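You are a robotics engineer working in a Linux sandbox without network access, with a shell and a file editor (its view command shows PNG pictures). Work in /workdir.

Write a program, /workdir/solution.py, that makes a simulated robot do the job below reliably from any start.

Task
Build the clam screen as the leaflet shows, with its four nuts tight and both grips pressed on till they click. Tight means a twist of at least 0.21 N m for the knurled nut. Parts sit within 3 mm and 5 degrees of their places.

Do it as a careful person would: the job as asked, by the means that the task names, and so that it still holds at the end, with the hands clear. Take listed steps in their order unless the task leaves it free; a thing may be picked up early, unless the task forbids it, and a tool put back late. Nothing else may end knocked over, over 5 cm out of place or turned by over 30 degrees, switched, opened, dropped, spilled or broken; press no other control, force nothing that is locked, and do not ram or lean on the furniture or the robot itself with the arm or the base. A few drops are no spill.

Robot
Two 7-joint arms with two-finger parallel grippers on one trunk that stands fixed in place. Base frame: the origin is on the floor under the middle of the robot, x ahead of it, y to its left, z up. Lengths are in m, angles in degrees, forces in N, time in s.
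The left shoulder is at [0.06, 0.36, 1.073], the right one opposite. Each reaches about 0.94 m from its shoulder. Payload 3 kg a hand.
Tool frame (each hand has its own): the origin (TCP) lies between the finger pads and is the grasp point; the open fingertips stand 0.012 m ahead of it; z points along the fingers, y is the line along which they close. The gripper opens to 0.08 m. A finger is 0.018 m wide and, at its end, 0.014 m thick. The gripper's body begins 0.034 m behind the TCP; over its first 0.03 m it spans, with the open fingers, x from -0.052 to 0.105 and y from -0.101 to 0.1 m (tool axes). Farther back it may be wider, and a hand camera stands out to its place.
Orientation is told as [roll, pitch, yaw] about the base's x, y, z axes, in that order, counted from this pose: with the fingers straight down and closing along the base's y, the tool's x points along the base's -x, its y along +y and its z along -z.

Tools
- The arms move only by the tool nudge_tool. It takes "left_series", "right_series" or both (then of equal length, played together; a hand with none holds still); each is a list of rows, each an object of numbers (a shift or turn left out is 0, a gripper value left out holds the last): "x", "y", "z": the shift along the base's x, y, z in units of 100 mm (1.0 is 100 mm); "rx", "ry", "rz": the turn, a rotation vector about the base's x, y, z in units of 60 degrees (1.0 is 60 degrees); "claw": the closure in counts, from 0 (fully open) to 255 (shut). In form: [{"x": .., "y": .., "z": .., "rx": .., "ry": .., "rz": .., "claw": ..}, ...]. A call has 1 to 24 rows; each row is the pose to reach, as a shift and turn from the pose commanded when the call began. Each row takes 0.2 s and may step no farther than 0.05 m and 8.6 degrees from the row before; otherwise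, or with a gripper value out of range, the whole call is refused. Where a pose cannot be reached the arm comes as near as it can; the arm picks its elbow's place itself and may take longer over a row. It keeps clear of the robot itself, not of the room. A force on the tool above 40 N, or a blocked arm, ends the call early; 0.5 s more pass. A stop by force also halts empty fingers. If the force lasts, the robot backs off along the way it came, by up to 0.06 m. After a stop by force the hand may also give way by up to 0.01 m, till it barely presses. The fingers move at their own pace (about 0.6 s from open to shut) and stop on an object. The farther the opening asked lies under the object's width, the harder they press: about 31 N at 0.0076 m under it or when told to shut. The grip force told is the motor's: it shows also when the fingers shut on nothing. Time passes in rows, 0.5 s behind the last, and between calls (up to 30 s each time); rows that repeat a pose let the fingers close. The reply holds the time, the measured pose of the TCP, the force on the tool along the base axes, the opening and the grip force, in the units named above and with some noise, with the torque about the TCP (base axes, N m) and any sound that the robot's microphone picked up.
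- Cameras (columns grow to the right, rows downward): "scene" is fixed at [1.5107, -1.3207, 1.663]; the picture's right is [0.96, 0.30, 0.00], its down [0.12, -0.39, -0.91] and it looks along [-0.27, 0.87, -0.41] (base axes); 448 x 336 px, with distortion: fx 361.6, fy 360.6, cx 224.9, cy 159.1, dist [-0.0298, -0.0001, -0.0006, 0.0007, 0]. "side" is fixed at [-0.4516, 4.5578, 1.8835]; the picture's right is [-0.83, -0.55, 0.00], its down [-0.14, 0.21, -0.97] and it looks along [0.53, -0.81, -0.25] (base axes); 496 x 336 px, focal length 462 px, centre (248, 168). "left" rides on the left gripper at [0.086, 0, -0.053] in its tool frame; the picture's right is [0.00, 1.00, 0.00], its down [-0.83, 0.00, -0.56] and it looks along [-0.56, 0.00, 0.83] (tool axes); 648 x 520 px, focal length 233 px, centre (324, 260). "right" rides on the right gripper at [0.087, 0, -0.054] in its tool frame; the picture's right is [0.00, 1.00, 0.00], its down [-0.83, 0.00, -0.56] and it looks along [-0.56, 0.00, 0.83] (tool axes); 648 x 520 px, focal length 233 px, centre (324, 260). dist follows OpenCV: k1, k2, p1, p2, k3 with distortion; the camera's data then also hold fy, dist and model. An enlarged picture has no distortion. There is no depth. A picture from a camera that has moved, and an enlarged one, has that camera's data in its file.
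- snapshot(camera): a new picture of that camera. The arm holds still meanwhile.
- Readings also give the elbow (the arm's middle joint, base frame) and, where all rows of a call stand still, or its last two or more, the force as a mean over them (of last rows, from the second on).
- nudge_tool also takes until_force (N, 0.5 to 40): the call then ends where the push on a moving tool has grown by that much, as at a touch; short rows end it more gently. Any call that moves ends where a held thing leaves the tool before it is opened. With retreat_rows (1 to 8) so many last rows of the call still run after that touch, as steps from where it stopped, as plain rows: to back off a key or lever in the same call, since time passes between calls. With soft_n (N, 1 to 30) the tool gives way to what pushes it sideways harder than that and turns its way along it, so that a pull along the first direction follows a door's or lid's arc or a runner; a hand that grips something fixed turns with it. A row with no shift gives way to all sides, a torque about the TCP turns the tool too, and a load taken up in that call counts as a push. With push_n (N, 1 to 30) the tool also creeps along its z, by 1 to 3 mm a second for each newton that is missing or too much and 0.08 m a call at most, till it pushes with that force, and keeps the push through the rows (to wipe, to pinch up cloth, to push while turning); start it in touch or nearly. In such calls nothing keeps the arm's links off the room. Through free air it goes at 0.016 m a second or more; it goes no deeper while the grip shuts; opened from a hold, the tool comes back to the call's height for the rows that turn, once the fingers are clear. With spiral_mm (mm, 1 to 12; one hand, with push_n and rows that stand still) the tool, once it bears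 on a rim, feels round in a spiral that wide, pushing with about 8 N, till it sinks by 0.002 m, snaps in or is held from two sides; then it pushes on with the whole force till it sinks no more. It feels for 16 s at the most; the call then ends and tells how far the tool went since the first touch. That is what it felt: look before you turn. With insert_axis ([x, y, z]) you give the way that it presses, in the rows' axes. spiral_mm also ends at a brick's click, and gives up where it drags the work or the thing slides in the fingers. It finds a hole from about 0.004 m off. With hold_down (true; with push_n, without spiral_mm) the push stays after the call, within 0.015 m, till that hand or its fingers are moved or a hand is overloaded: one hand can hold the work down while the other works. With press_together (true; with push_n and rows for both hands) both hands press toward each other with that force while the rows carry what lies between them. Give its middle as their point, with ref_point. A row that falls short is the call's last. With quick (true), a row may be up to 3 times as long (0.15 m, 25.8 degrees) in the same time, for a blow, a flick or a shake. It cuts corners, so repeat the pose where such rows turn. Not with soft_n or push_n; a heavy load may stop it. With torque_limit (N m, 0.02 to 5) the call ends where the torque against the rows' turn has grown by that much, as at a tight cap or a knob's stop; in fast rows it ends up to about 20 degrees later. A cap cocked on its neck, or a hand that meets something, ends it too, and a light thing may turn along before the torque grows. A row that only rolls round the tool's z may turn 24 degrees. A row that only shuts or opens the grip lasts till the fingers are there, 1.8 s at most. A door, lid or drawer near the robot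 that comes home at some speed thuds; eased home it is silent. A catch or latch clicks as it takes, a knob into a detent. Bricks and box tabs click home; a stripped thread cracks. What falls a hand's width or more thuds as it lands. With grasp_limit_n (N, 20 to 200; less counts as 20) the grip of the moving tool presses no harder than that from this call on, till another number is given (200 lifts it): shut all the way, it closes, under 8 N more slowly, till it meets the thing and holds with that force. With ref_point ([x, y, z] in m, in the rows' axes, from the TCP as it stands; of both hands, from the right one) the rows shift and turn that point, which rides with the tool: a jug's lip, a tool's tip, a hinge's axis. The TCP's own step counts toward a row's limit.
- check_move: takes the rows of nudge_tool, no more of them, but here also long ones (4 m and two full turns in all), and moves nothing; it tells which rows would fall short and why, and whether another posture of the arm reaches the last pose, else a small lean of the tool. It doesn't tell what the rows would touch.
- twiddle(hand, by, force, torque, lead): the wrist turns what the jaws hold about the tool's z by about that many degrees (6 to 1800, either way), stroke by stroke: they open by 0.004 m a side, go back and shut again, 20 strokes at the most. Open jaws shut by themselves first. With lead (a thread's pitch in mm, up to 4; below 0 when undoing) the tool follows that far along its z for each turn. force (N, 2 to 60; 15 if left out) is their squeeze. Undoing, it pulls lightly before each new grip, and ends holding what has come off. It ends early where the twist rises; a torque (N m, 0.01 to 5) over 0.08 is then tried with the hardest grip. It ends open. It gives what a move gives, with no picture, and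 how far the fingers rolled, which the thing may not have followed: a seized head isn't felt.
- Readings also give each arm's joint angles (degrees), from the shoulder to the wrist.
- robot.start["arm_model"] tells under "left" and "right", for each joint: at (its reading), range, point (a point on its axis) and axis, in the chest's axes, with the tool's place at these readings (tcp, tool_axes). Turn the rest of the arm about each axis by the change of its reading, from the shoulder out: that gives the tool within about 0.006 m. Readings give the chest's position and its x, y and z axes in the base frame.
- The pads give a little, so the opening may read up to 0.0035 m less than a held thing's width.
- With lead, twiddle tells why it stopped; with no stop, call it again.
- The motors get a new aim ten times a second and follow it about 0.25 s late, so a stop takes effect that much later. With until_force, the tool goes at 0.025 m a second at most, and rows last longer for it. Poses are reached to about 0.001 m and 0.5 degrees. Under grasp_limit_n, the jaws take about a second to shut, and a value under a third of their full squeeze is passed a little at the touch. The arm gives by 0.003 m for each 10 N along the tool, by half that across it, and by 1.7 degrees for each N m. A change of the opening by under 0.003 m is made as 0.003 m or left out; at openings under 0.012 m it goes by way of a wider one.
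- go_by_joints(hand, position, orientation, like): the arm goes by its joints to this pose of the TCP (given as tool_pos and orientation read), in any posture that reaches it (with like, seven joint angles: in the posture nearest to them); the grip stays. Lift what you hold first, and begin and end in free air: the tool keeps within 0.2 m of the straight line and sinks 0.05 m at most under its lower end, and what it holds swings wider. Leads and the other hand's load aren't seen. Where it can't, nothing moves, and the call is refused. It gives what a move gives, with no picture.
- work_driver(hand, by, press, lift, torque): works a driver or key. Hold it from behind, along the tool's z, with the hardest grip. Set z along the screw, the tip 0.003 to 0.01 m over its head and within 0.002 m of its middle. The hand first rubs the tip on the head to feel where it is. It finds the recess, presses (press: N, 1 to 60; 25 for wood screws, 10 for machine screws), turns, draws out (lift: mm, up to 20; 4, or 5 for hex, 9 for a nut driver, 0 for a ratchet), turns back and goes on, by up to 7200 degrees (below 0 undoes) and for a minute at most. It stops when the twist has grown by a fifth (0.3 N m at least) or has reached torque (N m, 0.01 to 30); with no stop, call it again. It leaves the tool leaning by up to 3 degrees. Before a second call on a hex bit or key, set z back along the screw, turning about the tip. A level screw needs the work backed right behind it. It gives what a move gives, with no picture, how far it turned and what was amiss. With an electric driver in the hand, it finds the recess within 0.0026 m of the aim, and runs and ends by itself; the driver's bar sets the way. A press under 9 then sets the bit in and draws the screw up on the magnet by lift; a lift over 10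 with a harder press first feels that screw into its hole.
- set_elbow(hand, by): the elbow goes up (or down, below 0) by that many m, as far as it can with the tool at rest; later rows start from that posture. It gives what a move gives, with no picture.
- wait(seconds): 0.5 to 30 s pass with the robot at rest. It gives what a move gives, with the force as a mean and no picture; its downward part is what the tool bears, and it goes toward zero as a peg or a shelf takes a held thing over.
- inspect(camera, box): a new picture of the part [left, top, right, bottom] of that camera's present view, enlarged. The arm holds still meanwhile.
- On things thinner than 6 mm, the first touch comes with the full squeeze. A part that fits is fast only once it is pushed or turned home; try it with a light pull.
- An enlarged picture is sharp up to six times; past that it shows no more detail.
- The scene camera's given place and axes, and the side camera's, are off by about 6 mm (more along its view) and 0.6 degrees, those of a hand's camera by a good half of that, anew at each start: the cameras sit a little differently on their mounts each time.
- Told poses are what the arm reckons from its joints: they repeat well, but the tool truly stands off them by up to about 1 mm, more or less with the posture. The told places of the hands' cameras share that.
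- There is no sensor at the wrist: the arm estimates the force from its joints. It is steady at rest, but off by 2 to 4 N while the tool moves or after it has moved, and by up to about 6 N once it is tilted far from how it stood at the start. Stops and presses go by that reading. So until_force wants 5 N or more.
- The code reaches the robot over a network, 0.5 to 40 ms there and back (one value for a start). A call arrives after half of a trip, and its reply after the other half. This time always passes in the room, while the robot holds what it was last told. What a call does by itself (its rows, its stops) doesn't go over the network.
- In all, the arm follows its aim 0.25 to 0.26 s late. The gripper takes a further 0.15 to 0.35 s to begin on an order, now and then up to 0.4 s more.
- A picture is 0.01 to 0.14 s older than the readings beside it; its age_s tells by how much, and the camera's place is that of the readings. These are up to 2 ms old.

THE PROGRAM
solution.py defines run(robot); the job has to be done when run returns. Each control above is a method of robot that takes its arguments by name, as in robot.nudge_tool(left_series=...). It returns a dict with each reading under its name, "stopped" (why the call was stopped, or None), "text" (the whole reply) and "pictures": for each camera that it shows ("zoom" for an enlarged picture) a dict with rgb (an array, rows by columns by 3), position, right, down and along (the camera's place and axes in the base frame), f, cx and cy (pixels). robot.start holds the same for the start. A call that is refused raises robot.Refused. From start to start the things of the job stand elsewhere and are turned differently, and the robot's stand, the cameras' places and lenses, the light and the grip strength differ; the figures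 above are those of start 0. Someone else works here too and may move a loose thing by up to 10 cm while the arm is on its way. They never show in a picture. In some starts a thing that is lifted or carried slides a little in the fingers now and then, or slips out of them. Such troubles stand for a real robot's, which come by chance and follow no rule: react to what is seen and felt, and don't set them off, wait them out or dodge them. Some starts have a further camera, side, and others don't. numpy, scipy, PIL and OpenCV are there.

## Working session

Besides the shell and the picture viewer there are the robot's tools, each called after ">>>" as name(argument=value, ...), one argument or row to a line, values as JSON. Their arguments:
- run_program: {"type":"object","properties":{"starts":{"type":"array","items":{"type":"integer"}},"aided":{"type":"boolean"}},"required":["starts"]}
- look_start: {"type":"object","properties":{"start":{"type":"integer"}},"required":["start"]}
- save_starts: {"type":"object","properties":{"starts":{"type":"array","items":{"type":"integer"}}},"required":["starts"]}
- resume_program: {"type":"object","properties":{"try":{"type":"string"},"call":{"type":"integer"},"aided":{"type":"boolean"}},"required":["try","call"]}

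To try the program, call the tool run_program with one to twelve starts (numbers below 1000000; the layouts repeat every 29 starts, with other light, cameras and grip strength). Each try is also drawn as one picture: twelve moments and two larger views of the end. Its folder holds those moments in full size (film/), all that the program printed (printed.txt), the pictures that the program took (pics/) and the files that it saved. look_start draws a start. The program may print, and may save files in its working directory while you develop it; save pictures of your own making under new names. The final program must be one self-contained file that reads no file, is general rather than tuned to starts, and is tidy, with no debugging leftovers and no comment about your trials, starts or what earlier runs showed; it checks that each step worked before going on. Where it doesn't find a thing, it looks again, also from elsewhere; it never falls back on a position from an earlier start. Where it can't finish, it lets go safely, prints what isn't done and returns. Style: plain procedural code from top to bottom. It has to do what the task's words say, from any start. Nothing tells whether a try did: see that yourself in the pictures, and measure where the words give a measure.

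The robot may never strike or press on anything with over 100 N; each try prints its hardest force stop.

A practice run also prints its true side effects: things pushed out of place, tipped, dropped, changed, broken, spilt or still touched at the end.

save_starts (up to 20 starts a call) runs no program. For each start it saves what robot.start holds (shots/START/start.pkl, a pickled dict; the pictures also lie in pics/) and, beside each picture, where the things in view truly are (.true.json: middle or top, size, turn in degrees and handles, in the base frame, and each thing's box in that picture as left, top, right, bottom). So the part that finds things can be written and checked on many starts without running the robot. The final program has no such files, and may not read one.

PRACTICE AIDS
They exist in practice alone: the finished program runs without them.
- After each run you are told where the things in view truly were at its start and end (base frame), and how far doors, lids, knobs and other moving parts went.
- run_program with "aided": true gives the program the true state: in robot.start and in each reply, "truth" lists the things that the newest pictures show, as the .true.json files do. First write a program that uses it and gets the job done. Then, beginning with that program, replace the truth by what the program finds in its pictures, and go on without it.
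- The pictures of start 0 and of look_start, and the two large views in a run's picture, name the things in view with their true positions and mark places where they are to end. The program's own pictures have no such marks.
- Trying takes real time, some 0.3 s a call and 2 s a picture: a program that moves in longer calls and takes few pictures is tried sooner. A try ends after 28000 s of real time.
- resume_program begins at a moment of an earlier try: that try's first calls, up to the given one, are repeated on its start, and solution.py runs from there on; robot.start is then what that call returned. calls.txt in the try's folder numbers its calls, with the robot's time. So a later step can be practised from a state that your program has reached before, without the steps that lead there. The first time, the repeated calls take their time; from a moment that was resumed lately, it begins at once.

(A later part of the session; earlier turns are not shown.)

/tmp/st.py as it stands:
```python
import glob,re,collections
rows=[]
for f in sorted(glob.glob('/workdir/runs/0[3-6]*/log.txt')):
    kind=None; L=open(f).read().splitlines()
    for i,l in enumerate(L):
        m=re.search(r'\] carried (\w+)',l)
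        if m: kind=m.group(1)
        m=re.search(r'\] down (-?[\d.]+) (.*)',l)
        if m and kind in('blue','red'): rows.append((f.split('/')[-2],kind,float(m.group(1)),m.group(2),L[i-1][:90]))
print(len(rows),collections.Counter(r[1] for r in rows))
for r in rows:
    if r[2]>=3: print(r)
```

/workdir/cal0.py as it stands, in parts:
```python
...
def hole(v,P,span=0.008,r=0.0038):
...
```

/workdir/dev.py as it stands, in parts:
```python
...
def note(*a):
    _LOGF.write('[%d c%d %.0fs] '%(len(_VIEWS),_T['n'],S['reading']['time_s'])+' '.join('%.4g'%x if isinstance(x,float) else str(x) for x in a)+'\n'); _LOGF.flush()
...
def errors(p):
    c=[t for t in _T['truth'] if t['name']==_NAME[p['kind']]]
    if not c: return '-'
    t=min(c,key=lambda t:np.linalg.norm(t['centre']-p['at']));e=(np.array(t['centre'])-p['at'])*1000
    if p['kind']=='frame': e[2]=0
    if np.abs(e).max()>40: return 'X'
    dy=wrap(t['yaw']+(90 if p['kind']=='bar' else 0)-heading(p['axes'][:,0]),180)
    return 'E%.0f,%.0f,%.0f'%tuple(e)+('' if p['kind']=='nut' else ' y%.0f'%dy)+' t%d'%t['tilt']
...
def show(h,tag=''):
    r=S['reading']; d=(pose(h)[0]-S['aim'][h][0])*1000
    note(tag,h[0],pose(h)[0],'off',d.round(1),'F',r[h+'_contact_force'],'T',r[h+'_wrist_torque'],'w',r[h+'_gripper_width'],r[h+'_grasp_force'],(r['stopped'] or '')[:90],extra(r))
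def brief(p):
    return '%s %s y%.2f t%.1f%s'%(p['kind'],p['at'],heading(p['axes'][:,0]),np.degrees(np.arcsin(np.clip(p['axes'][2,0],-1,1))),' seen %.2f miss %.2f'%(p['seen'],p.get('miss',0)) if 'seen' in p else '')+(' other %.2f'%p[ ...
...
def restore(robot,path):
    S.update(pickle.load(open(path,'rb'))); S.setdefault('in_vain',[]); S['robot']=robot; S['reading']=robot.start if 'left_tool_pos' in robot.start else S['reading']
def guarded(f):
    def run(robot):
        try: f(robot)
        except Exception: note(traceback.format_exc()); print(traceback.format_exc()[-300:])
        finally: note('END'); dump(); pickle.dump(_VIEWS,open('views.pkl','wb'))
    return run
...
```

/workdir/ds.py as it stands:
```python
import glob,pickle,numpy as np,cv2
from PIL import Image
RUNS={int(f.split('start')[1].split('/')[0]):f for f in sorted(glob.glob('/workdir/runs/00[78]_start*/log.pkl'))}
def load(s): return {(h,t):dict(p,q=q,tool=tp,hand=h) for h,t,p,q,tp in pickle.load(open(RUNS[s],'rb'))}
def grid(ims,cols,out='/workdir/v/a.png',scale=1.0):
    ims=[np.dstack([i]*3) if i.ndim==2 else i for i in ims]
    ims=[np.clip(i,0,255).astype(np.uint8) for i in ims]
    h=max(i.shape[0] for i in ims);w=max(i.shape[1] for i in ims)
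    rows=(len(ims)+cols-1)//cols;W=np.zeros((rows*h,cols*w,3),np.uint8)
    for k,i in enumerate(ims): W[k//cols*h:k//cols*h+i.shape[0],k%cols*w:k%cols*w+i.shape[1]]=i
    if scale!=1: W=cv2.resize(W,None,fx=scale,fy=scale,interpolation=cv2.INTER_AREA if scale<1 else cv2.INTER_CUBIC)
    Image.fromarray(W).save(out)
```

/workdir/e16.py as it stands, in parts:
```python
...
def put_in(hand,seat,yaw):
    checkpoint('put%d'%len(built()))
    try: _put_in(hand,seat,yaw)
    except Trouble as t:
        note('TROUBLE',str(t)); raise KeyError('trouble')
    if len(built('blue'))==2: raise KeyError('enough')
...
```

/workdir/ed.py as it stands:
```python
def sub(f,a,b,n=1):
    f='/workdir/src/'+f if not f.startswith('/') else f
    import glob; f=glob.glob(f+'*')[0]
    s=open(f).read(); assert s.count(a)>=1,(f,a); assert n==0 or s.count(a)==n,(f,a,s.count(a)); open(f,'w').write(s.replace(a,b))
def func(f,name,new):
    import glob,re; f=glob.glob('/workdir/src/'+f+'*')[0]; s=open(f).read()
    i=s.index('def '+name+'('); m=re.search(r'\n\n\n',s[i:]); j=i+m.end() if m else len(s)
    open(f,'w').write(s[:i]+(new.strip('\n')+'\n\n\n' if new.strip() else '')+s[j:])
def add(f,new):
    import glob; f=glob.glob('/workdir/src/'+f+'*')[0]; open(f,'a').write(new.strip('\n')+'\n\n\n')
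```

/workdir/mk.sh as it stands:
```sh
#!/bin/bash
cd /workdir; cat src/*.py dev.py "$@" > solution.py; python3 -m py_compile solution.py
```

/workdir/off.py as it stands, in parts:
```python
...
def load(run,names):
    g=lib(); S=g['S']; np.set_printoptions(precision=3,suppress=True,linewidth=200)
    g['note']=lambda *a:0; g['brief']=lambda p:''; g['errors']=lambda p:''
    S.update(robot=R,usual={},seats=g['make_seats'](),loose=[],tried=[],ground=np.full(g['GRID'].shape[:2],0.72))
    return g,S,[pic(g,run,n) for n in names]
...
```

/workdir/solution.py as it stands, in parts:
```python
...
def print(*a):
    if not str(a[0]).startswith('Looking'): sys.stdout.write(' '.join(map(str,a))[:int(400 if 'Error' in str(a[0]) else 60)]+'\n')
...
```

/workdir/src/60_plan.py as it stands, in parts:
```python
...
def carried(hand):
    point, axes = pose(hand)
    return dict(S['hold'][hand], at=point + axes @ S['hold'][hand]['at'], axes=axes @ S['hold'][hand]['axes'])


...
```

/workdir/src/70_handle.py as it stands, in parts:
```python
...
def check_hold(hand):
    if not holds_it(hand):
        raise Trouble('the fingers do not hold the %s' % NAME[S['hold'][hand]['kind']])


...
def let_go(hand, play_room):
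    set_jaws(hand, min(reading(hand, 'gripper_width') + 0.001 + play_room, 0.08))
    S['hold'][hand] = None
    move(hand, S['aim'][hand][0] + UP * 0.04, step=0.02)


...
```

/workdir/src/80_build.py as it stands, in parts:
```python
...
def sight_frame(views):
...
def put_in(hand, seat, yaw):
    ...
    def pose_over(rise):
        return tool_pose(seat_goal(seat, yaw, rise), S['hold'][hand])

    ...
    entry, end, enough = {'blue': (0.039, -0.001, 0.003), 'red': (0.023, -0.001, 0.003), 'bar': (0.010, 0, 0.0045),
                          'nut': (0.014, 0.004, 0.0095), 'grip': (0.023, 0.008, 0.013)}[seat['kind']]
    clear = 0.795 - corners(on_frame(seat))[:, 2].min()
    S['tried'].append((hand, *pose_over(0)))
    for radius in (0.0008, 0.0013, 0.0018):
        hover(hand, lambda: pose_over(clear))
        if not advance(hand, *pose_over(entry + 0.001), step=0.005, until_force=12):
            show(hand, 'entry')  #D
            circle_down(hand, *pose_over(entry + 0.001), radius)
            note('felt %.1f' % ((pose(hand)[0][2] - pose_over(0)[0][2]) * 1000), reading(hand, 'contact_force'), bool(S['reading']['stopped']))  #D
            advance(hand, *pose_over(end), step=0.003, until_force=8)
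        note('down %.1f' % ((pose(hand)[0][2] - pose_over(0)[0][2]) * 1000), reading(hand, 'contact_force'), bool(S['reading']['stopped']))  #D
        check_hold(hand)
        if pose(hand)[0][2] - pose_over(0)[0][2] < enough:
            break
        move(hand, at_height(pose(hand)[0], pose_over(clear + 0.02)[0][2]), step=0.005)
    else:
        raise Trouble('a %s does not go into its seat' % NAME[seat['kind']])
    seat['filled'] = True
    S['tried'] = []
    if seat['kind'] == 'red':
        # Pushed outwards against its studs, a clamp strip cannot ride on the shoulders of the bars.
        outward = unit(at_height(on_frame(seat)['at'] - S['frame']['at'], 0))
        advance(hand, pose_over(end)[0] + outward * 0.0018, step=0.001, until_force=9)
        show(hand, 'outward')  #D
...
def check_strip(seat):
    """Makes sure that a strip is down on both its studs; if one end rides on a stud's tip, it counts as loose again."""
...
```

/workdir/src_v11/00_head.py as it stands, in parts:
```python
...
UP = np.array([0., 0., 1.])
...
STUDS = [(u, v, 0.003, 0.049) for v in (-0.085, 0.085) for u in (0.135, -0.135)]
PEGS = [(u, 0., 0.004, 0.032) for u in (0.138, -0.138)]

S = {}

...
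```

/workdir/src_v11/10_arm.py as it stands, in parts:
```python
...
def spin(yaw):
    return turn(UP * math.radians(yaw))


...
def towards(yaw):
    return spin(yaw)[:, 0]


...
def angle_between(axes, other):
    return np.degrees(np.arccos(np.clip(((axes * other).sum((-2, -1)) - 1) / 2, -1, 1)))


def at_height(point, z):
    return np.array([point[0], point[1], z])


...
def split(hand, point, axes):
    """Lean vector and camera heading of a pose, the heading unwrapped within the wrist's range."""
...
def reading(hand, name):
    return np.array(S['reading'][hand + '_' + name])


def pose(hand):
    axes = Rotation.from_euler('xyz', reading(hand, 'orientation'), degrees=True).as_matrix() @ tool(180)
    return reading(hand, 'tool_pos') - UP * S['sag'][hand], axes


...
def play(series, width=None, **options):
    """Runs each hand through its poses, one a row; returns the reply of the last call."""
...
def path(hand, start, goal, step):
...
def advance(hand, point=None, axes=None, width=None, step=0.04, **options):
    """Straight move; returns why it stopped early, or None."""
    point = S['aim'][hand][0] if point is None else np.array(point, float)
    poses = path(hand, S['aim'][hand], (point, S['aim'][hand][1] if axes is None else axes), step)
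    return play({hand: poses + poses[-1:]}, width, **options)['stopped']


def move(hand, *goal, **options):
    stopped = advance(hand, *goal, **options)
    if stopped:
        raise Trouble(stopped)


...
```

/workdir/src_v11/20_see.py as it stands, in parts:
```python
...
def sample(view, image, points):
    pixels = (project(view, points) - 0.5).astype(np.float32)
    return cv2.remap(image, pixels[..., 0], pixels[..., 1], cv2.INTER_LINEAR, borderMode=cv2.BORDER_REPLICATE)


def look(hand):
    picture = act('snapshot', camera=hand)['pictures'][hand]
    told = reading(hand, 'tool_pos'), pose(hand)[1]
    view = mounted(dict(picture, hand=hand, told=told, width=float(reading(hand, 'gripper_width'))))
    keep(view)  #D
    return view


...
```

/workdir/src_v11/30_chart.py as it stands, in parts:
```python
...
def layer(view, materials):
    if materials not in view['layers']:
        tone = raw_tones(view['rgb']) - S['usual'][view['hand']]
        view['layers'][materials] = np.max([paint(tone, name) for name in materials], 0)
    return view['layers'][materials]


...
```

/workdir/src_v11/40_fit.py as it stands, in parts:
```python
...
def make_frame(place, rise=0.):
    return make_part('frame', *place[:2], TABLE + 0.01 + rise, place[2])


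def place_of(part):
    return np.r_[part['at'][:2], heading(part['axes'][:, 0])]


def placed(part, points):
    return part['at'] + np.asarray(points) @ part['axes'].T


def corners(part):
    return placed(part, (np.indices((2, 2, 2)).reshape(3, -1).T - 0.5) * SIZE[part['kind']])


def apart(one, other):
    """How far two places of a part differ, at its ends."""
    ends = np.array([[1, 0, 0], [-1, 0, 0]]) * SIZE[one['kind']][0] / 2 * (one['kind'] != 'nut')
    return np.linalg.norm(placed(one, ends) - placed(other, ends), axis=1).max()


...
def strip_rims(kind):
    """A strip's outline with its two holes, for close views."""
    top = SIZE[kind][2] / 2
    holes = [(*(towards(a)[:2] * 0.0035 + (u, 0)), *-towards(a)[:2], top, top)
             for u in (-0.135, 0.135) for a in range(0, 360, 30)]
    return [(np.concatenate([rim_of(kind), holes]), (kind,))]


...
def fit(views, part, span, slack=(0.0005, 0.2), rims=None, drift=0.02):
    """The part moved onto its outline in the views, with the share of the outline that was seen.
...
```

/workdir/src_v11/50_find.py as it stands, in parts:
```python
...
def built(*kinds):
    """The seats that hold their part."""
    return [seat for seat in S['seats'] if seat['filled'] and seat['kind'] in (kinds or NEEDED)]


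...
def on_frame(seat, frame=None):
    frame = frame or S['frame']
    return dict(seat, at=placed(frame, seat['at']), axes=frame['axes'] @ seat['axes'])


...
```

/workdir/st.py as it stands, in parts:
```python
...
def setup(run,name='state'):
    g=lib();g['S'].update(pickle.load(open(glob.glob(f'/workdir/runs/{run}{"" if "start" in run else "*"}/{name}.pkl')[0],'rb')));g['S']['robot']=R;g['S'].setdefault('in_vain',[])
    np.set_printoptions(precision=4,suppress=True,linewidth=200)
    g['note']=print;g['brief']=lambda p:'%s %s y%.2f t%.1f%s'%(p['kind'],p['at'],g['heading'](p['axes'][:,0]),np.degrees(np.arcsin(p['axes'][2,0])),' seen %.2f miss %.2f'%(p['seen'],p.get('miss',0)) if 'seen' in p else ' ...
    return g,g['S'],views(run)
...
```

```bash
cd /workdir && sed -n '/^def survey_views/,/^def in_reach/p' src/70_handle.py; sed -n 244,283p solution.py; grep -h '\] cal ' runs/0[3-6]*/log.txt | awk '{print}' | python3 -c "
import sys,re,numpy as np
r=[]
for l in set(sys.stdin):
    m=re.search(r'res ([\d.]+) ([\d.]+)',l)
    if m: r.append((float(m.group(1)),float(m.group(2)),l.strip()[:170]))
r.sort()
print(len(r),np.percentile([x[0] for x in r],[10,50,75,90,95]))
for x in r[-14:]: print(x[2])
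"
```

```text
def survey_views(shift=0.):
    views = []
    for hand in sorted(SIDE, key=lambda hand: -np.linalg.norm(S['aim'][hand][0] - home(hand)[0])):
        for y in (0., 0.34):
            travel(hand, (0.63 + shift, (y + shift) * SIDE[hand], 1.03 - shift / 2), tool(0, 28), 0.08)
            views.append(look(hand))
    return views


def calibrate(hand, marks):
    """Finds how the hand's camera sits on its mount from the holes of the nuts, seen from all round."""
    sign = SIDE[hand]
    plans = []
    for mark in sorted(marks, key=lambda mark: np.linalg.norm(marks - mark, axis=1).sum()):
        poses = []
        for side, pitch, roll, pixel in ((20, 42, 0, (324, 280)), (20, 0, 0, (324, 110)), (60, 0, 25, (450, 260)),
                                         (100, 0, -25, (200, 260)), (130, 30, 0, (324, 130)), (180, -25, 0, (324, 280)),
                                         (180, 0, 0, (324, 110)), (240, 0, 0, (324, 280))):
            axes = tool(bearing(hand, mark) + side * sign, pitch, roll * sign)
            point = eye_pose(mark, axes, 0.1, pixel)[0]
            ray = eye_pose(mark, axes, 1.1, pixel)[0] - point
            poses.append((point + ray * max(0.06, (0.84 - point[2]) / ray[2]), axes))
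        plans.append([p for p, slack in zip(poses, postures(hand, poses)[1]) if slack > 5 and p[0][0] < 0.82])
    sights = []
    for point, axes in max(plans, key=len):
        travel(hand, point, axes)
        view = look(hand)
        for i, mark in enumerate(marks):
            if in_sight(view, mark + lattice((-0.02, 0.02), (-0.02, 0.02), (0, 0), step=0.02)[None]).all():
                found = hole_at(view, mark, 0.014)
                if found is not None and np.linalg.norm(found - view['eye']) < 0.35:
                    sights.append((view, i, project(view, found), np.linalg.norm(found - view['eye']) / view['f']))

    def misses(x):
        places = marks + np.c_[x[7:].reshape(-1, 2), np.zeros(len(marks))]
        seen = [(project(mounted(view, x), places[i]) - pixel) * scale / 0.0003 for view, i, pixel, scale in sights]
        return np.concatenate(seen + [x / np.r_[[0.005] * 3, [0.01] * 3, 0.002, [0.02] * (len(x) - 7)]])

    result = least_squares(misses, np.zeros(7 + 2 * len(marks)), loss='soft_l1', x_scale=1e-3)
    doubt = np.sqrt(np.diag(np.linalg.inv(result.jac.T @ result.jac)))  #D
    e = np.hypot(*result.fun[:2 * len(sights)].reshape(-1, 2).T) * 0.3  #D
    note('cal', hand, [len(p) for p in plans], len(sights), (result.x[:3] * 1000).round(1), np.degrees(result.x[3:6]).round(2), 'dz %.1f' % (result.x[6] * 1000), 'res %.2f %.2f' % (np.median(e), e.max()), 'sd', (doubt[:7] * 1000).round(1))  #D
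    S['mount'][hand], S['sag'][hand] = result.x[:6], result.x[6]
    S['aim'][hand] = pose(hand)


# ---------------------------------------------------------------- taking and setting down

def in_reach(hand, points, axes):


# ---------------------------------------------------------------- cameras

EYE = np.array([0.0865, 0, -0.0535])
CAMERA = np.array([[0, -0.8267, -0.5627], [1, 0, 0], [0, -0.5627, 0.8267]])


def mounted(view, error=None):
    """The view with its camera's pose: that of the tool, put right by the mount's shift and turn and by the arm's sag."""
    error = np.r_[S['mount'][view['hand']], S['sag'][view['hand']]] if error is None else error
    point, axes = view['told'][0] - UP * error[6], view['told'][1]
    return dict(view, tool=(point, axes), eye=point + axes @ (EYE + error[:3]), axes=axes @ CAMERA @ turn(error[3:6]), layers={})


def project(view, points):
    local = (points - view['eye']) @ view['axes']
    return local[..., :2] / np.maximum(local[..., 2:], 1e-3) * view['f'] + [view['cx'], view['cy']]


def on_plane(view, pixels, z):
    flat = (np.asarray(pixels, float) - [view['cx'], view['cy']]) / view['f']
    ray = np.concatenate([flat, np.ones_like(flat[..., :1])], -1) @ view['axes'].T
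    return view['eye'] + ray * (z - view['eye'][2]) / np.minimum(ray[..., 2:], -1e-6)


def sample(view, image, points):
    pixels = (project(view, points) - 0.5).astype(np.float32)
    return cv2.remap(image, pixels[..., 0], pixels[..., 1], cv2.INTER_LINEAR, borderMode=cv2.BORDER_REPLICATE)


def look(hand):
    picture = act('snapshot', camera=hand)['pictures'][hand]
    told = reading(hand, 'tool_pos'), pose(hand)[1]
    view = mounted(dict(picture, hand=hand, told=told, width=float(reading(hand, 'gripper_width'))))
    keep(view)  #D
    return view


def eye_pose(point, axes, distance, pixel=(324, 260)):
234 [0.1   0.16  0.2   0.257 0.3  ]
[17 c37 59s] cal left [7, 7, 5, 7] 18 [-3.7  3.2  5.5] [0.25 0.22 0.21] dz -0.4 res 0.30 0.58 sd [0.3 0.3 0.3 1.7 1.  1.2 0.3]
[10 c22 35s] cal right [6, 5, 5, 6] 15 [ 4.1  2.1 -4.3] [ 0.59  0.51 -0.03] dz -0.9 res 0.30 0.98 sd [0.6 0.5 0.8 3.9 1.9 1.9 0.5]
[17 c38 63s] cal left [6, 7, 7, 5] 21 [-0.2  1.2 -6. ] [-0.09 -0.13  0.03] dz 0.6 res 0.30 1.01 sd [0.3 0.4 0.5 1.6 1.4 1.5 0.3]
[18 c39 62s] cal left [8, 7, 6, 7] 22 [-0.2 -1.9 -5. ] [-0.11  0.03 -0.02] dz -0.9 res 0.30 1.05 sd [0.3 0.4 0.4 2.  1.5 1.2 0.2]
[10 c22 37s] cal right [5, 5, 4, 6] 9 [-0.   0.1  0.5] [-0.05  0.29  0.13] dz 0.7 res 0.31 0.50 sd [0.4 0.4 0.7 2.5 1.6 1.6 0.5]
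[17 c38 60s] cal left [5, 6, 7, 1] 7 [ 0.1 -1.5 -2.5] [ 0.1   0.31 -0.1 ] dz -0.3 res 0.32 0.92 sd [0.7 0.7 0.7 3.6 3.8 2.  0.4]
[17 c38 60s] cal left [6, 7, 5, 7] 15 [-1.  -1.7  1. ] [ 0.28 -0.07  0.28] dz -1.4 res 0.33 1.08 sd [0.4 0.8 0.4 2.6 4.  2.2 0.3]
[18 c40 64s] cal left [7, 7, 7, 8] 20 [ 0.4  0.6 -3.9] [ 0.32 -0.09 -0.22] dz -0.9 res 0.36 0.99 sd [0.4 0.3 0.4 2.4 1.1 1.8 0.3]
[18 c40 65s] cal left [8, 5, 7, 1] 13 [-2.5  2.3  0.2] [ 0.02 -0.15 -0.01] dz -0.8 res 0.37 1.27 sd [0.6 0.3 0.5 3.5 1.4 2.1 0.3]
[18 c40 65s] cal left [7, 7, 8, 6] 19 [-2.4  0.3 -0.8] [ 0.07  0.31 -0.55] dz -1.3 res 0.38 0.98 sd [0.3 0.3 0.4 1.8 1.2 1.6 0.3]
[17 c37 58s] cal left [7, 7, 5, 7] 18 [ 2.2 -0.5 -1.1] [-0.07  0.4  -0.2 ] dz -0.8 res 0.39 1.33 sd [0.3 0.4 0.3 1.9 1.4 1.7 0.3]
[18 c40 64s] cal left [8, 5, 7, 1] 13 [-0.1 -1.  -0.6] [0.04 0.07 0.05] dz -0.2 res 0.40 0.58 sd [0.6 0.3 0.5 3.4 1.2 2.  0.3]
[17 c37 59s] cal left [7, 7, 6, 5] 18 [-4.5 -1.4  2.6] [-0.05  0.03 -0.09] dz -1.0 res 0.45 0.78 sd [0.4 0.3 0.4 2.5 1.1 1.4 0.3]
[10 c22 35s] cal right [5, 5, 5, 6] 9 [0.2 1.1 0.1] [ 0.26 -0.01  0.22] dz -0.1 res 0.49 1.16 sd [1.  0.5 1.2 6.  2.2 1.8 0.5]
```

```bash
cd /workdir && cat > t_a.py <<'P'
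from st import *
g,S,V=setup('062_start1411','put1')
ims=[]
for i,fr in ((46,V[47]['frame']),(53,V[55]['frame']),(54,V[55]['frame'])):
    v=V[i]; im=cv2.resize(v['rgb'],None,fx=2,fy=2,interpolation=cv2.INTER_CUBIC)
    im=np.clip(255*(im/255.)**0.7,0,255).astype(np.uint8)
    for u,w,r,h in g['STUDS']+g['PEGS']:
        for hh,col in ((h,(0,255,0)),(0.01,(255,255,0))):
            P=g['placed'](fr,np.array([(u+r*np.cos(a),w+r*np.sin(a),hh) for a in np.arange(0,6.28,0.5)]))
            for p in g['project'](v,P)*2: cv2.circle(im,tuple(int(round(x-0.5)) for x in p),1,col,-1)
    rim=g['rim_of']('frame')
    for p in g['project'](v,g['placed'](fr,np.c_[rim[:,:2],rim[:,4]]))*2: cv2.circle(im,tuple(int(round(x-0.5)) for x in p),2,(255,0,255),-1)
    ims.append(im[:900,300:1296])
cv2.imwrite('/tmp/a.png',np.hstack(ims[1:])[...,::-1])
P
python3 t_a.py
```

```text
(no output)
```

View /tmp/a.png

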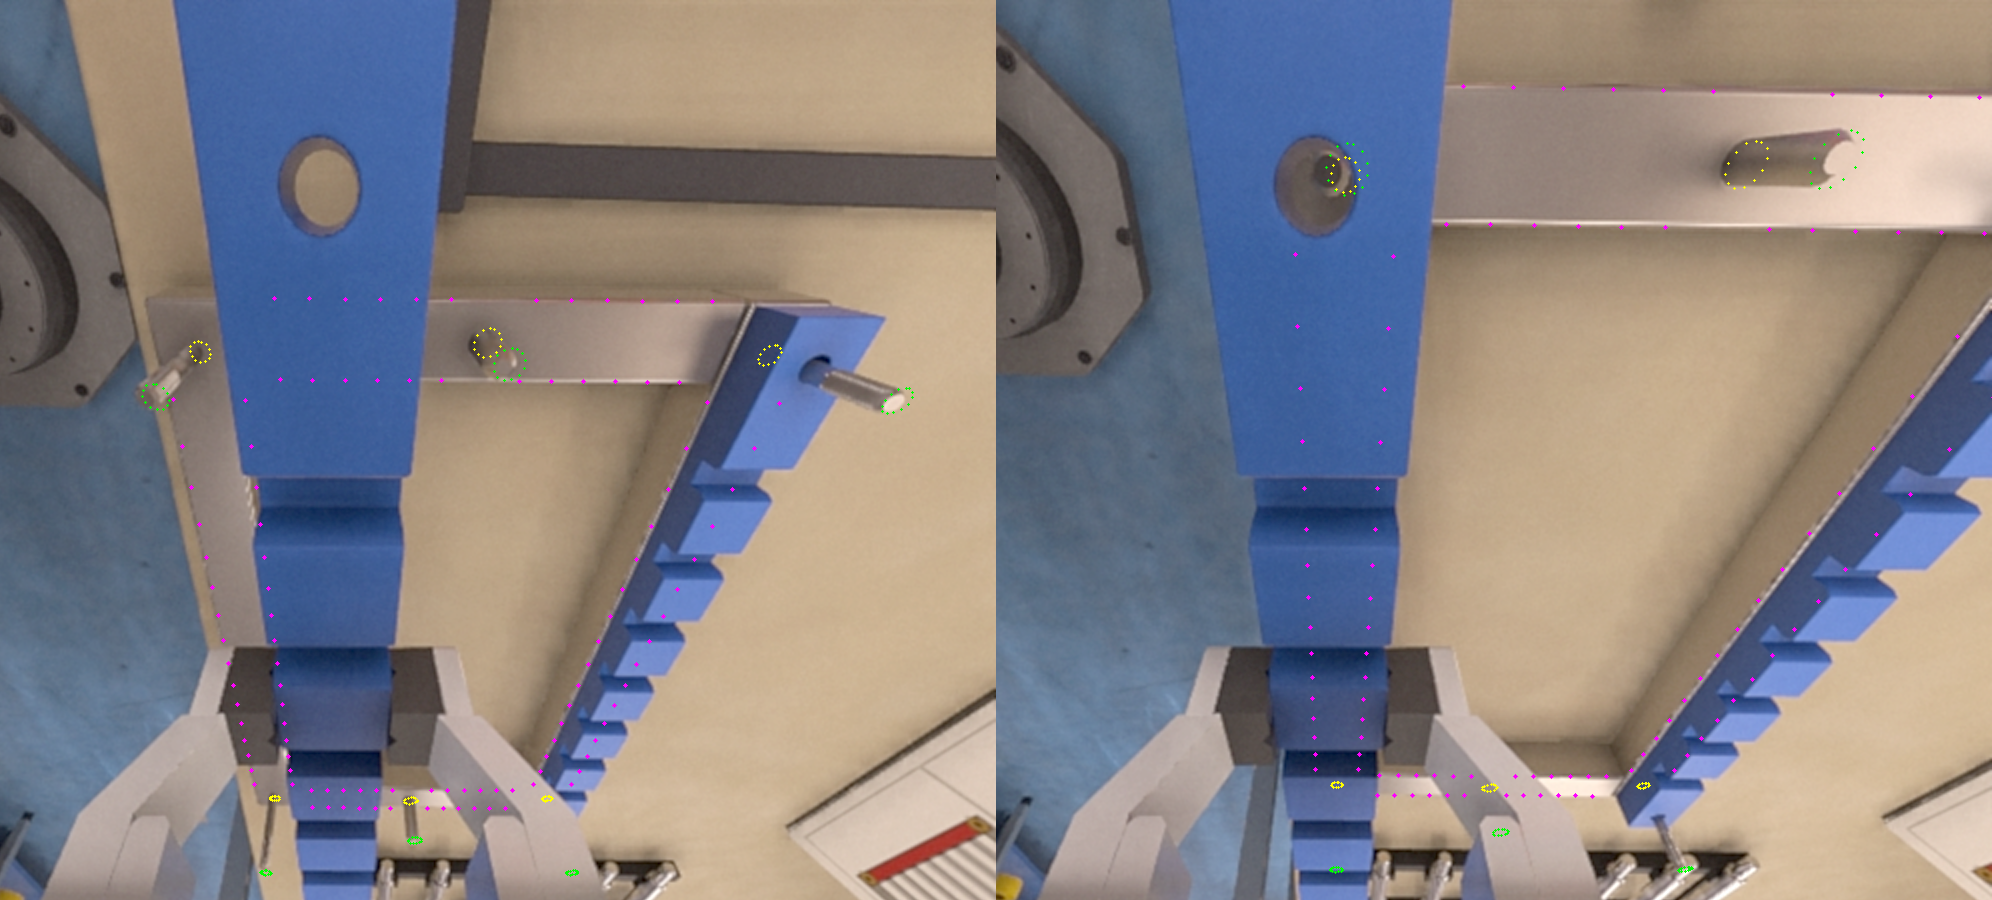

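```bash
cd /workdir && cat > /tmp/st2.py <<'P'
import glob,re,collections,numpy as np
felt=collections.defaultdict(list); seen=collections.defaultdict(list); rel=collections.defaultdict(list)
for f in sorted(glob.glob('/workdir/runs/0[4-6]*/log.txt')):
    kind=None; L=open(f).read().splitlines(); E=None; nb=0
    for i,l in enumerate(L):
        m=re.search(r'\] carried (\w+) (?:E(-?\d+),(-?\d+),(-?\d+))?',l)
        if m:
            kind=m.group(1); E=None if m.group(2) is None else np.array([float(x) for x in m.group(2,3,4)])
        m=re.search(r'\] frame frame .* seen ([\d.]+) miss [\d.]+ (?:E(-?\d+),(-?\d+))?',l)
        if m:
            k=kind if 'carried' in L[i-1] else 'none'
            seen[k].append((float(m.group(1)),f.split('/')[-2]))
            if k in('blue','red') and E is not None and m.group(2): rel[k+str(nb if k=='blue' else '')].append(E[:2]-[float(m.group(2)),float(m.group(3))])
        if '] seated blue 1 ' in l and kind=='blue' and 'down' in L[i-1]: nb=min(nb+1,1)
        m=re.search(r'\] felt (-?[\d.]+)',l)
        if m: felt[kind].append(float(m.group(1)))
for k,v in felt.items(): print('felt',k,len(v),np.percentile(v,[0,5,25,50,75,90,95,99,100]).round(1))
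for k,v in seen.items(): print('seen',k,len(v),np.percentile([x[0] for x in v],[0,1,5,25,50]).round(2),sorted(v)[:5])
for k,v in rel.items(): v=np.array(v); print('rel',k,len(v),v.mean(0).round(2),v.std(0).round(2),np.abs(v).max(0))
P
python3 /tmp/st2.py; sed -n '/^def sight_held/,/^def circle_down/p' src/80_build.py; sed -n '/^def angle_between/,/^def at_height/p' src/00_head.py src/10_arm.py
```

```text
felt red 87 [ 9.   9.2  9.8 10.1 10.4 10.7 10.9 14.8 16.2]
felt blue 90 [24.7 25.5 25.9 26.2 26.4 26.7 26.8 27.2 29.1]
felt bar 287 [2.6 3.3 3.7 4.  4.3 4.4 4.6 4.7 5. ]
felt nut 123 [ 7.   7.3  7.8  8.   8.3  8.5  8.7  9.1 13.3]
felt grip 63 [16.  16.3 16.8 17.  17.3 22.6 24.5 25.4 26.2]
seen red 87 [0.49 0.5  0.56 0.66 0.82] [(0.49, '055_start692'), (0.5, '047_start660'), (0.53, '059_start911'), (0.55, '047_start666'), (0.56, '059_start685')]
seen blue 91 [0.02 0.76 0.86 0.92 0.96] [(0.02, '062_start1411'), (0.84, '047_start671'), (0.84, '055_start685'), (0.86, '047_start663'), (0.86, '059_start688')]
seen bar 287 [0.68 0.72 0.78 0.88 0.94] [(0.68, '047_start662'), (0.7, '059_start690'), (0.72, '047_start660'), (0.72, '059_start689'), (0.74, '047_start670')]
seen nut 123 [0.76 0.81 0.89 0.93 0.95] [(0.76, '055_start684'), (0.8, '055_start689'), (0.84, '051_start675'), (0.84, '055_start689'), (0.85, '047_start663')]
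seen grip 64 [0.   0.5  0.89 0.95 0.99] [(0.0, '049_start663'), (0.8, '054_start676'), (0.88, '054_start676'), (0.89, '051_start674'), (0.89, '051_start676')]
seen none 58 [0.93 0.94 0.95 0.97 0.99] [(0.93, '055_start684'), (0.94, '051_start681'), (0.95, '047_start661'), (0.95, '049_start663'), (0.95, '055_start684')]
rel red 87 [-0.34 -0.05] [1.13 0.66] [3. 2.]
rel blue0 47 [ 0.15 -0.02] [0.87 0.64] [3. 1.]
rel blue1 43 [ 0.49 -0.12] [0.97 0.75] [3. 1.]
def sight_held(hand, view):
    """Notes where a held strip or nut really sits in the fingers, and masks the held part in the view."""
    check_hold(hand)
    hold, (point, axes) = S['hold'][hand], view['tool']
    if hold['kind'] in ('blue', 'red'):
        part = fit([view], carried(hand), 0.008, (0.01, 6), strip_rims(hold['kind']), 0.003)
        note('held', brief(part), 'shift', ((part['at'] - carried(hand)['at']) @ axes * 1000).round(2), Rotation.from_matrix(axes.T @ part['axes'] @ carried(hand)['axes'].T @ axes).as_rotvec(degrees=True).round(2))  #D
        if part['seen'] > 0.45 and np.linalg.norm((point - part['at']) @ part['axes'] - hold['tcp']) < 0.0055:
            S['hold'][hand] = dict(hold, at=(part['at'] - point) @ axes, axes=axes.T @ part['axes'])
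    elif hold['kind'] == 'nut':
        depths = np.arange(0, 0.03, 0.0005)
        probes = point + np.array([[(0.0125, y, z) for z in depths] for y in (-0.0055, 0.0055)]) @ axes.T
        middle = depths[(sample(view, layer(view, ('brass',)), probes).max(0) > 0.5).argmin()] - 0.0035
        note('nut depth %.1f' % (middle * 1000))  #D
        if middle > hold['at'][2] + 0.0025:
            S['hold'][hand] = dict(hold, at=at_height(hold['at'], middle))
    note('carried', hold['kind'], errors(carried(hand)), 'w', reading(hand, 'gripper_width'), reading(hand, 'grasp_force'))  #D
    view['hidden'] = [corners(carried(hand))]


def sight_frame(views):
    before = make_frame(place_of(S['frame']))
    frame = fit(views, before, 0.005, (0.00002, 0.01), frame_rims(), 0.0015)
    note('frame', brief(frame), errors(frame))  #D
    if frame['seen'] < 0.35 or apart(frame, before) > 0.008:
        raise Trouble('the frame is not where it was seen')
    S['frame'] = frame


def hover(hand, goal):
    """Goes to the pose over the frame that goal() gives, measuring the frame and any held part on the way."""
    point, axes = goal()
    kind = S['hold'][hand] and S['hold'][hand]['kind']
    back = at_height(axes[:, 0] * 0.04 * (kind in ('blue', 'red')) - axes[:, 2] * 0.05, 0.02)
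    sides = sorted([unit(at_height(axes[:, 1], 0)) * sign * 0.045 for sign in (1, -1)],
                   key=lambda side: np.linalg.norm(point + side - S['frame']['at']))
    offsets = [back + side for side in sides] + [UP * 0.02 + side for side in sides] + [UP * 0.02]
    if kind in ('nut', 'grip'):
        coming = at_height(S['aim'][hand][0] - point, 0)
        offsets.insert(0, UP * 0.02 + coming * 0.045 / max(np.linalg.norm(coming), 0.045))
    views = []
    for offset in (in_reach(hand, point + offsets, axes) - point, 0):
        point, axes = goal()
        travel(hand, point + offset, axes)
        views.append(dict(look(hand), hidden=[]))
        if kind:
            sight_held(hand, views[-1])
        views[-1]['hidden'] += [corners(on_frame(seat)) for seat in built('bar', 'nut', 'grip')]
    sight_frame(views)
    move(hand, *goal())


def circle_down(hand, point, axes, radius):
def angle_between(axes, other):
    return np.degrees(np.arccos(np.clip(((axes * other).sum((-2, -1)) - 1) / 2, -1, 1)))


def at_height(point, z):
```

```bash
cd /workdir && cp -r src src_v12 && python3 - <<'P'
from ed import *
func('80','sight_held','''
def strip_hold(hand, view):
    """How the view shows the held strip to sit in the fingers."""
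    hold, (point, axes) = S['hold'][hand], view['tool']
    part = fit([view], carried(hand), 0.008, (0.01, 6), strip_rims(hold['kind']), 0.003)
    note('held', brief(part), 'shift', ((part['at'] - carried(hand)['at']) @ axes * 1000).round(2), Rotation.from_matrix(axes.T @ part['axes'] @ carried(hand)['axes'].T @ axes).as_rotvec(degrees=True).round(2))  #D
    if part['seen'] > 0.45 and np.linalg.norm((point - part['at']) @ part['axes'] - hold['tcp']) < 0.0055:
        return dict(hold, at=(part['at'] - point) @ axes, axes=axes.T @ part['axes'])
    return hold


def sight_held(hand, view):
    """Notes where a held strip or nut really sits in the fingers, and masks the held part in the view."""
    check_hold(hand)
    hold, (point, axes) = S['hold'][hand], view['tool']
    if hold['kind'] in ('blue', 'red'):
        S['hold'][hand] = strip_hold(hand, view)
    elif hold['kind'] == 'nut':
        depths = np.arange(0, 0.03, 0.0005)
        probes = point + np.array([[(0.0125, y, z) for z in depths] for y in (-0.0055, 0.0055)]) @ axes.T
        middle = depths[(sample(view, layer(view, ('brass',)), probes).max(0) > 0.5).argmin()] - 0.0035
        note('nut depth %.1f' % (middle * 1000))  #D
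        if middle > hold['at'][2] + 0.0025:
            S['hold'][hand] = dict(hold, at=at_height(hold['at'], middle))
    note('carried', hold['kind'], errors(carried(hand)), 'w', reading(hand, 'gripper_width'), reading(hand, 'grasp_force'))  #D
    view['hidden'] = [corners(carried(hand))]
''')
sub('80',"if frame['seen'] < 0.35 or apart(frame, before) > 0.008:","if frame['seen'] < (0.35 if built('bar') else 0.6) or apart(frame, before) > 0.008:")
func('80','circle_down','''
def circle_down(hand, point, axes, radius):
    """Sinks in small circles, a strip swinging its far end too, so that the held part finds its post or notch.

    Returns False as soon as a strip tilts in the fingers, as it does with one end on the tip of a stud.
    """
    hold = S['hold'][hand]
    strip = hold['kind'] in ('blue', 'red')
    pivot = axes @ max(placed(hold, HOLES), key=lambda hole: hole[0]) * strip
    poses = []
    for i in range(1, 49 if strip else 25):
        swing = spin(0.55 * math.sin(i * math.pi / 6) * strip)
        poses.append((point + pivot - swing @ pivot + towards(45 * i) * radius - UP * 0.00029 * i, swing @ axes))
    for stage in (poses[:20], poses[20:34], poses[34:]) if strip else (poses,):
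        stopped = play({hand: stage}, until_force=13)['stopped']
        tilt = angle_between(strip_hold(hand, look(hand))['axes'], hold['axes']) if strip else 0  #D
        note('stage', hold['kind'], 'tilt %.2f lag %.1f' % (tilt, (pose(hand)[0][2] - stage[-1][0][2]) * 1000), reading(hand, 'contact_force'), bool(stopped), errors(carried(hand)))  #D
        if strip and angle_between(strip_hold(hand, look(hand))['axes'], hold['axes']) > 2:
            return False
        if stopped:
            break
    return True


def draw_out(hand, seat, pose_over, clear):
    """Draws the held part up out of its seat; a strip is levelled first, for one that is askew wedges on its studs."""
    strip = seat['kind'] in ('blue', 'red')
    if strip:
        sight_held(hand, look(hand))
        level = placed(carried(hand), HOLES)[:, 2].max() - on_frame(seat)['at'][2]
        line = path(hand, pose(hand), pose_over(level), 0.002)
        S['aim'][hand] = pose(hand)
        move(hand, *pose_over(level), step=0.002)
        show(hand, 'levelled %.1f' % (level * 1000))  #D
    low = pose(hand)[0]
    move(hand, at_height(low, pose_over(clear)[0][2]), step=0.005)
    if strip:
        view = look(hand)
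        sight_held(hand, view)
        view['hidden'] += [corners(on_frame(bar)) for bar in built('bar')]
        try:
            sight_frame([view])
        except Trouble:
            advance(hand, low, step=0.003, until_force=8)
            let_go(hand, 0.007)
            raise
''')
sub('80',"        line = path(hand, pose(hand), pose_over(level), 0.002)\n        S['aim'][hand] = pose(hand)\n","")
sub('80',"""            circle_down(hand, *pose_over(entry + 0.001), radius)
            note('felt %.1f' % ((pose(hand)[0][2] - pose_over(0)[0][2]) * 1000), reading(hand, 'contact_force'), bool(S['reading']['stopped']))  #D
            advance(hand, *pose_over(end), step=0.003, until_force=8)
""","""            if circle_down(hand, *pose_over(entry + 0.001), radius):
                note('felt %.1f' % ((pose(hand)[0][2] - pose_over(0)[0][2]) * 1000), reading(hand, 'contact_force'))  #D
                advance(hand, *pose_over(end), step=0.003, until_force=8)
""")
sub('80',"        move(hand, at_height(pose(hand)[0], pose_over(clear + 0.02)[0][2]), step=0.005)\n","        draw_out(hand, seat, pose_over, clear + 0.02)\n")
sub('80',"reading(hand, 'contact_force'), bool(S['reading']['stopped']))  #D\n        check_hold","reading(hand, 'contact_force'), bool(S['reading'].get('stopped')))  #D\n        check_hold")
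sub('00',"PEGS = [(u, 0., 0.004, 0.032) for u in (0.138, -0.138)]\n","PEGS = [(u, 0., 0.004, 0.032) for u in (0.138, -0.138)]\nHOLES = [(0.135, 0, 0), (-0.135, 0, 0)]\n")
P
grep -n "0.135" src/*.py | cut -c1-170; sed -n '/^def act/,/^def reading/p' src/10_arm.py
cat > e17.py <<'P'
def _exp(robot):
    st=robot.start; restore(robot,'/workdir/runs/062_start1411/put1.pkl')
    if 'arm_model' not in st: st.update({k:v for k,v in pickle.load(open('/workdir/shots/0/start.pkl','rb')).items() if k in('arm_model',)})
    put_in('left',S['seats'][1],0)
    check_strip(S['seats'][1]); print('seated',S['seats'][1]['fast'])
run=guarded(_exp)
P
./mk.sh e17.py
```

```text
src/00_head.py:34:STUDS = [(u, v, 0.003, 0.049) for v in (-0.085, 0.085) for u in (0.135, -0.135)]
src/00_head.py:36:HOLES = [(0.135, 0, 0), (-0.135, 0, 0)]
src/40_fit.py:54:             for u in (-0.135, 0.135) for a in range(0, 360, 30)]
src/60_plan.py:232:                for along in np.outer((1, -1), (0.0165, 0.05, 0.0825, 0.115, 0.135, 0.144)).ravel()
src/60_plan.py:242:                for along, cost in ((0.144, 12), (0.135, 10), (0.12, 8), (0.1, 3), (0.0825, 0.8), (0.066, 0.3), (0.05, 0),
def act(name, **arguments):
    reply = getattr(S['robot'], name)(**arguments)
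    if 'left_tool_pos' in reply:
        S['reading'] = reply
        S['sounds'] += ' '.join(line for line in reply['text'].splitlines() if line.startswith('heard'))
    watch(name, reply)  #D
    return reply


def reading(hand, name):
```

>>> resume_program(
  try="062_start1411",
  call=200,
  aided=true,
)

```text
start 1411: the program ran to its end; ended at 450 s after 23 calls; force stops 0; side effects: none; picture: runs/063_start1411/film.png
truly, at the start (base frame, m): screen frame middle [0.784, -0.124, 0.749], turned -94.0 degrees; notched strip middle [0.73, 0.129, 0.74], turned 0.0 degrees; clamp strip middle [0.73, 0.183, 0.736], turned 0.0 degrees; notched strip middle [0.73, 0.237, 0.74], turned 0.0 degrees; clamp strip middle [0.738, 0.333, 0.732], turned 168.0 degrees; screen bar middle [0.589, -0.405, 0.738], turned 1.0 degrees; screen bar middle [0.632, -0.404, 0.738], turned 1.0 degrees; screen bar middle [0.675, -0.403, 0.738], turned 1.0 degrees; screen bar middle [0.718, -0.402, 0.738], turned 1.0 degrees; screen bar middle [0.761, -0.401, 0.738], turned 1.0 degrees; screen bar middle [0.804, -0.4, 0.738], turned 1.0 degrees; screen bar middle [0.849, -0.399, 0.738], turned -179.0 degrees; hand grip middle [0.833, 0.073, 0.732], turned -3.0 degrees; hand grip middle [0.625, -0.117, 0.732], turned -87.0 degrees; knurled nut middle [0.617, 0.074, 0.729], turned -150.0 degrees; knurled nut middle [0.639, 0.005, 0.729], turned -149.0 degrees
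truly, at the end (base frame, m): screen frame middle [0.635, -0.06, 0.749], turned -89.0 degrees; notched strip middle [0.551, -0.061, 0.748], turned 91.0 degrees; clamp strip middle [0.73, 0.183, 0.736], turned 0.0 degrees; notched strip middle [0.72, -0.057, 0.748], turned -89.0 degrees; clamp strip middle [0.687, 0.361, 0.724], turned 168.0 degrees; screen bar middle [0.589, -0.405, 0.738], turned 1.0 degrees; screen bar middle [0.632, -0.404, 0.738], turned 1.0 degrees; screen bar middle [0.675, -0.403, 0.738], turned 1.0 degrees; screen bar middle [0.718, -0.402, 0.738], turned 1.0 degrees; screen bar middle [0.761, -0.401, 0.738], turned 1.0 degrees; screen bar middle [0.804, -0.4, 0.738], turned 1.0 degrees; screen bar middle [0.849, -0.399, 0.738], turned -179.0 degrees; hand grip middle [0.629, -0.625, 0.732], turned -105.0 degrees; knurled nut middle [0.651, -0.547, 0.729], turned -163.0 degrees; knurled nut middle [0.586, -0.554, 0.729], turned -67.0 degrees; bar cradle middle [0.719, -0.402, 0.729], turned -89.0 degrees
seated True
```

```bash
cd /workdir && cat runs/063_start1411/log.txt | cut -c1-220
```

```text
[1 c2 423s] held blue [ 0.5891 -0.0215  0.8181] y91.18 t1.6 seen 1.00 miss 0.03 shift [-0.29 -1.64  4.66] [0.   1.64 0.11]
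[1 c2 423s] carried blue E2,-0,2 y-0 t1 w 0.0218 35.4
[2 c4 425s] held blue [ 0.5481 -0.0631  0.8038] y91.98 t-0.8 seen 0.68 miss 0.04 shift [-0.01  0.39 -0.61] [-0.   -0.59 -0.2 ]
[2 c4 425s] carried blue E1,0,1 y0 t1 w 0.0218 34.9
[2 c4 425s] frame frame [ 0.6342 -0.059   0.73  ] y91.40 t0.0 seen 0.94 miss 0.92 E-1,-1,0 y-0 t0
[2 c6 428s] entry l [ 0.5491 -0.0106  0.797 ] off [-0.2 -0.  -0.1] F [-0.8, -0.2, -2.0] T [0.01, -0.07, 0.01] w 0.0218 35.3  
[3 c8 432s] held blue [ 0.5473 -0.0613  0.7838] y90.86 t0.8 seen 0.65 miss 0.33 shift [-0.14 -0.08 -0.13] [0.   0.5  0.02]
[3 c8 432s] stage blue tilt 0.50 lag 1.7 [1.5 0.4 2.1] False E2,0,0 y0 t1
[4 c9 432s] held blue [ 0.5473 -0.0613  0.7839] y90.88 t0.7 seen 0.65 miss 0.32 shift [-0.11 -0.06 -0.2 ] [0.   0.47 0.01]
[5 c11 436s] held blue [ 0.548  -0.0605  0.7793] y91.07 t0.8 seen 0.53 miss 0.63 shift [-0.14 -0.17 -1.  ] [-0.    0.94 -0.09]
[5 c11 436s] stage blue tilt 0.94 lag -0.0 [-1.  -1.6 -2.9] False E1,-1,-0 y0 t2
[6 c12 436s] held blue [ 0.548  -0.0605  0.7792] y91.07 t0.8 seen 0.53 miss 0.58 shift [-0.14 -0.16 -0.94] [-0.    0.91 -0.09]
[7 c14 439s] held blue [ 0.5487 -0.0622  0.7754] y90.88 t-1.2 seen 0.50 miss 1.29 shift [-0.44 -0.39 -1.51] [ 0.01 -1.41  0.41]
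[7 c14 439s] stage blue tilt 1.47 lag 0.0 [-2.6 -1.3 -1.6] False E1,-0,0 y-0 t2
[8 c15 439s] held blue [ 0.5491 -0.0621  0.7733] y91.03 t-0.3 seen 0.50 miss 1.26 shift [-0.33 -0.02  0.62] [ 0.   -0.55  0.25]
[8 c15 439s] felt 26.1 [-2.6 -1.3 -1.6]
[8 c16 442s] down 0.5 [-0.3 -0.7  0.2] False
[9 c19 445s] seated blue 1 1.00 0.9
[11 c23 450s] flat 2 blue [ 0.5509 -0.0607  0.7493] y91.08 t-0.6 seen 0.94 miss 0.58 [ 2.7 -0.2]
[11 c23 450s] END
```

```bash
cd /workdir && python3 - <<'P'
from ed import *
func('80','circle_down','''
def circle_down(hand, point, axes, radius):
    """Sinks in small circles, a strip swinging its far end too, so that the held part finds its post or notch.

    While a strip holds the hand up, the circles widen instead of sinking; returns False if that does not free it.
    """
    hold = S['hold'][hand]
    strip = hold['kind'] in ('blue', 'red')
    pivot = axes @ max(placed(hold, HOLES), key=lambda hole: hole[0]) * strip
    rows = 12 if strip else 24
    offset = pose(hand)[0][2] - point[2]
    row, sunk, halts, held_up = 0, 0, 0, False
    while sunk < (48 if strip else 24) or held_up:
        poses = []
        for _ in range(rows):
            row, sunk = row + 1, sunk + (not held_up)
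            swing = spin(0.55 * math.sin(row * math.pi / 6) * strip)
            circle = towards(45 * row) * (radius + 0.0005 * halts * held_up)
            poses.append((point + pivot - swing @ pivot + circle - UP * 0.00029 * sunk, swing @ axes))
        stopped = play({hand: poses}, until_force=13)['stopped']
        lag = pose(hand)[0][2] - poses[-1][0][2] - offset  #D
        note('stage', hold['kind'], sunk, halts, 'lag %.1f' % (lag * 1000), 'twist %.2f' % Rotation.from_matrix(poses[-1][1].T @ pose(hand)[1]).as_rotvec(degrees=True)[1], reading(hand, 'contact_force'), reading(hand, 'wrist_torque'), bool(stopped))  #D
        held_up = strip and pose(hand)[0][2] - poses[-1][0][2] - offset > 0.001
        halts += held_up
        if stopped or halts > 3:
            return not strip
    return True
''')
P
cat > e18.py <<'P'
# bias the frame estimate so that one or both holes miss
_sight_frame=sight_frame
_BIAS={'n':0}
def sight_frame(views):
    _sight_frame(views)
    if len(views)==2 and _BIAS['n']<TIMES:
        _BIAS['n']+=1
        f=S['frame']; x,y,yaw=place_of(f)
        _BIAS['true']=f
        S['frame']=make_frame((x+(NEAR+FAR)/2,y,yaw-np.degrees((NEAR-FAR)/0.27)))
        note('BIASED',NEAR,FAR)
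_draw_out=draw_out
def draw_out(*a):
    if 'true' in _BIAS and KEEP==0: S['frame']=_BIAS.pop('true')
    look('left'); note('before', [(t['name'],t['centre'],t['yaw'],t['tilt']) for t in _T['truth'] if t['name'] in('screen frame','notched strip')])
    _draw_out(*a)
    note('after', [(t['name'],t['centre'],t['yaw'],t['tilt']) for t in _T['truth'] if t['name'] in('screen frame','notched strip')])
def _exp(robot):
    st=robot.start; restore(robot,'/workdir/runs/062_start1411/put1.pkl')
    if 'arm_model' not in st: st.update({k:v for k,v in pickle.load(open('/workdir/shots/0/start.pkl','rb')).items() if k in('arm_model',)})
    put_in('left',S['seats'][1],0)
    check_strip(S['seats'][1]); print('seated',S['seats'][1]['fast'])
run=guarded(_exp)
P
echo "NEAR,FAR,TIMES,KEEP=0.001,-0.001,1,0" > p18.py; ./mk.sh e18.py p18.py
```

```text
(no output)
```

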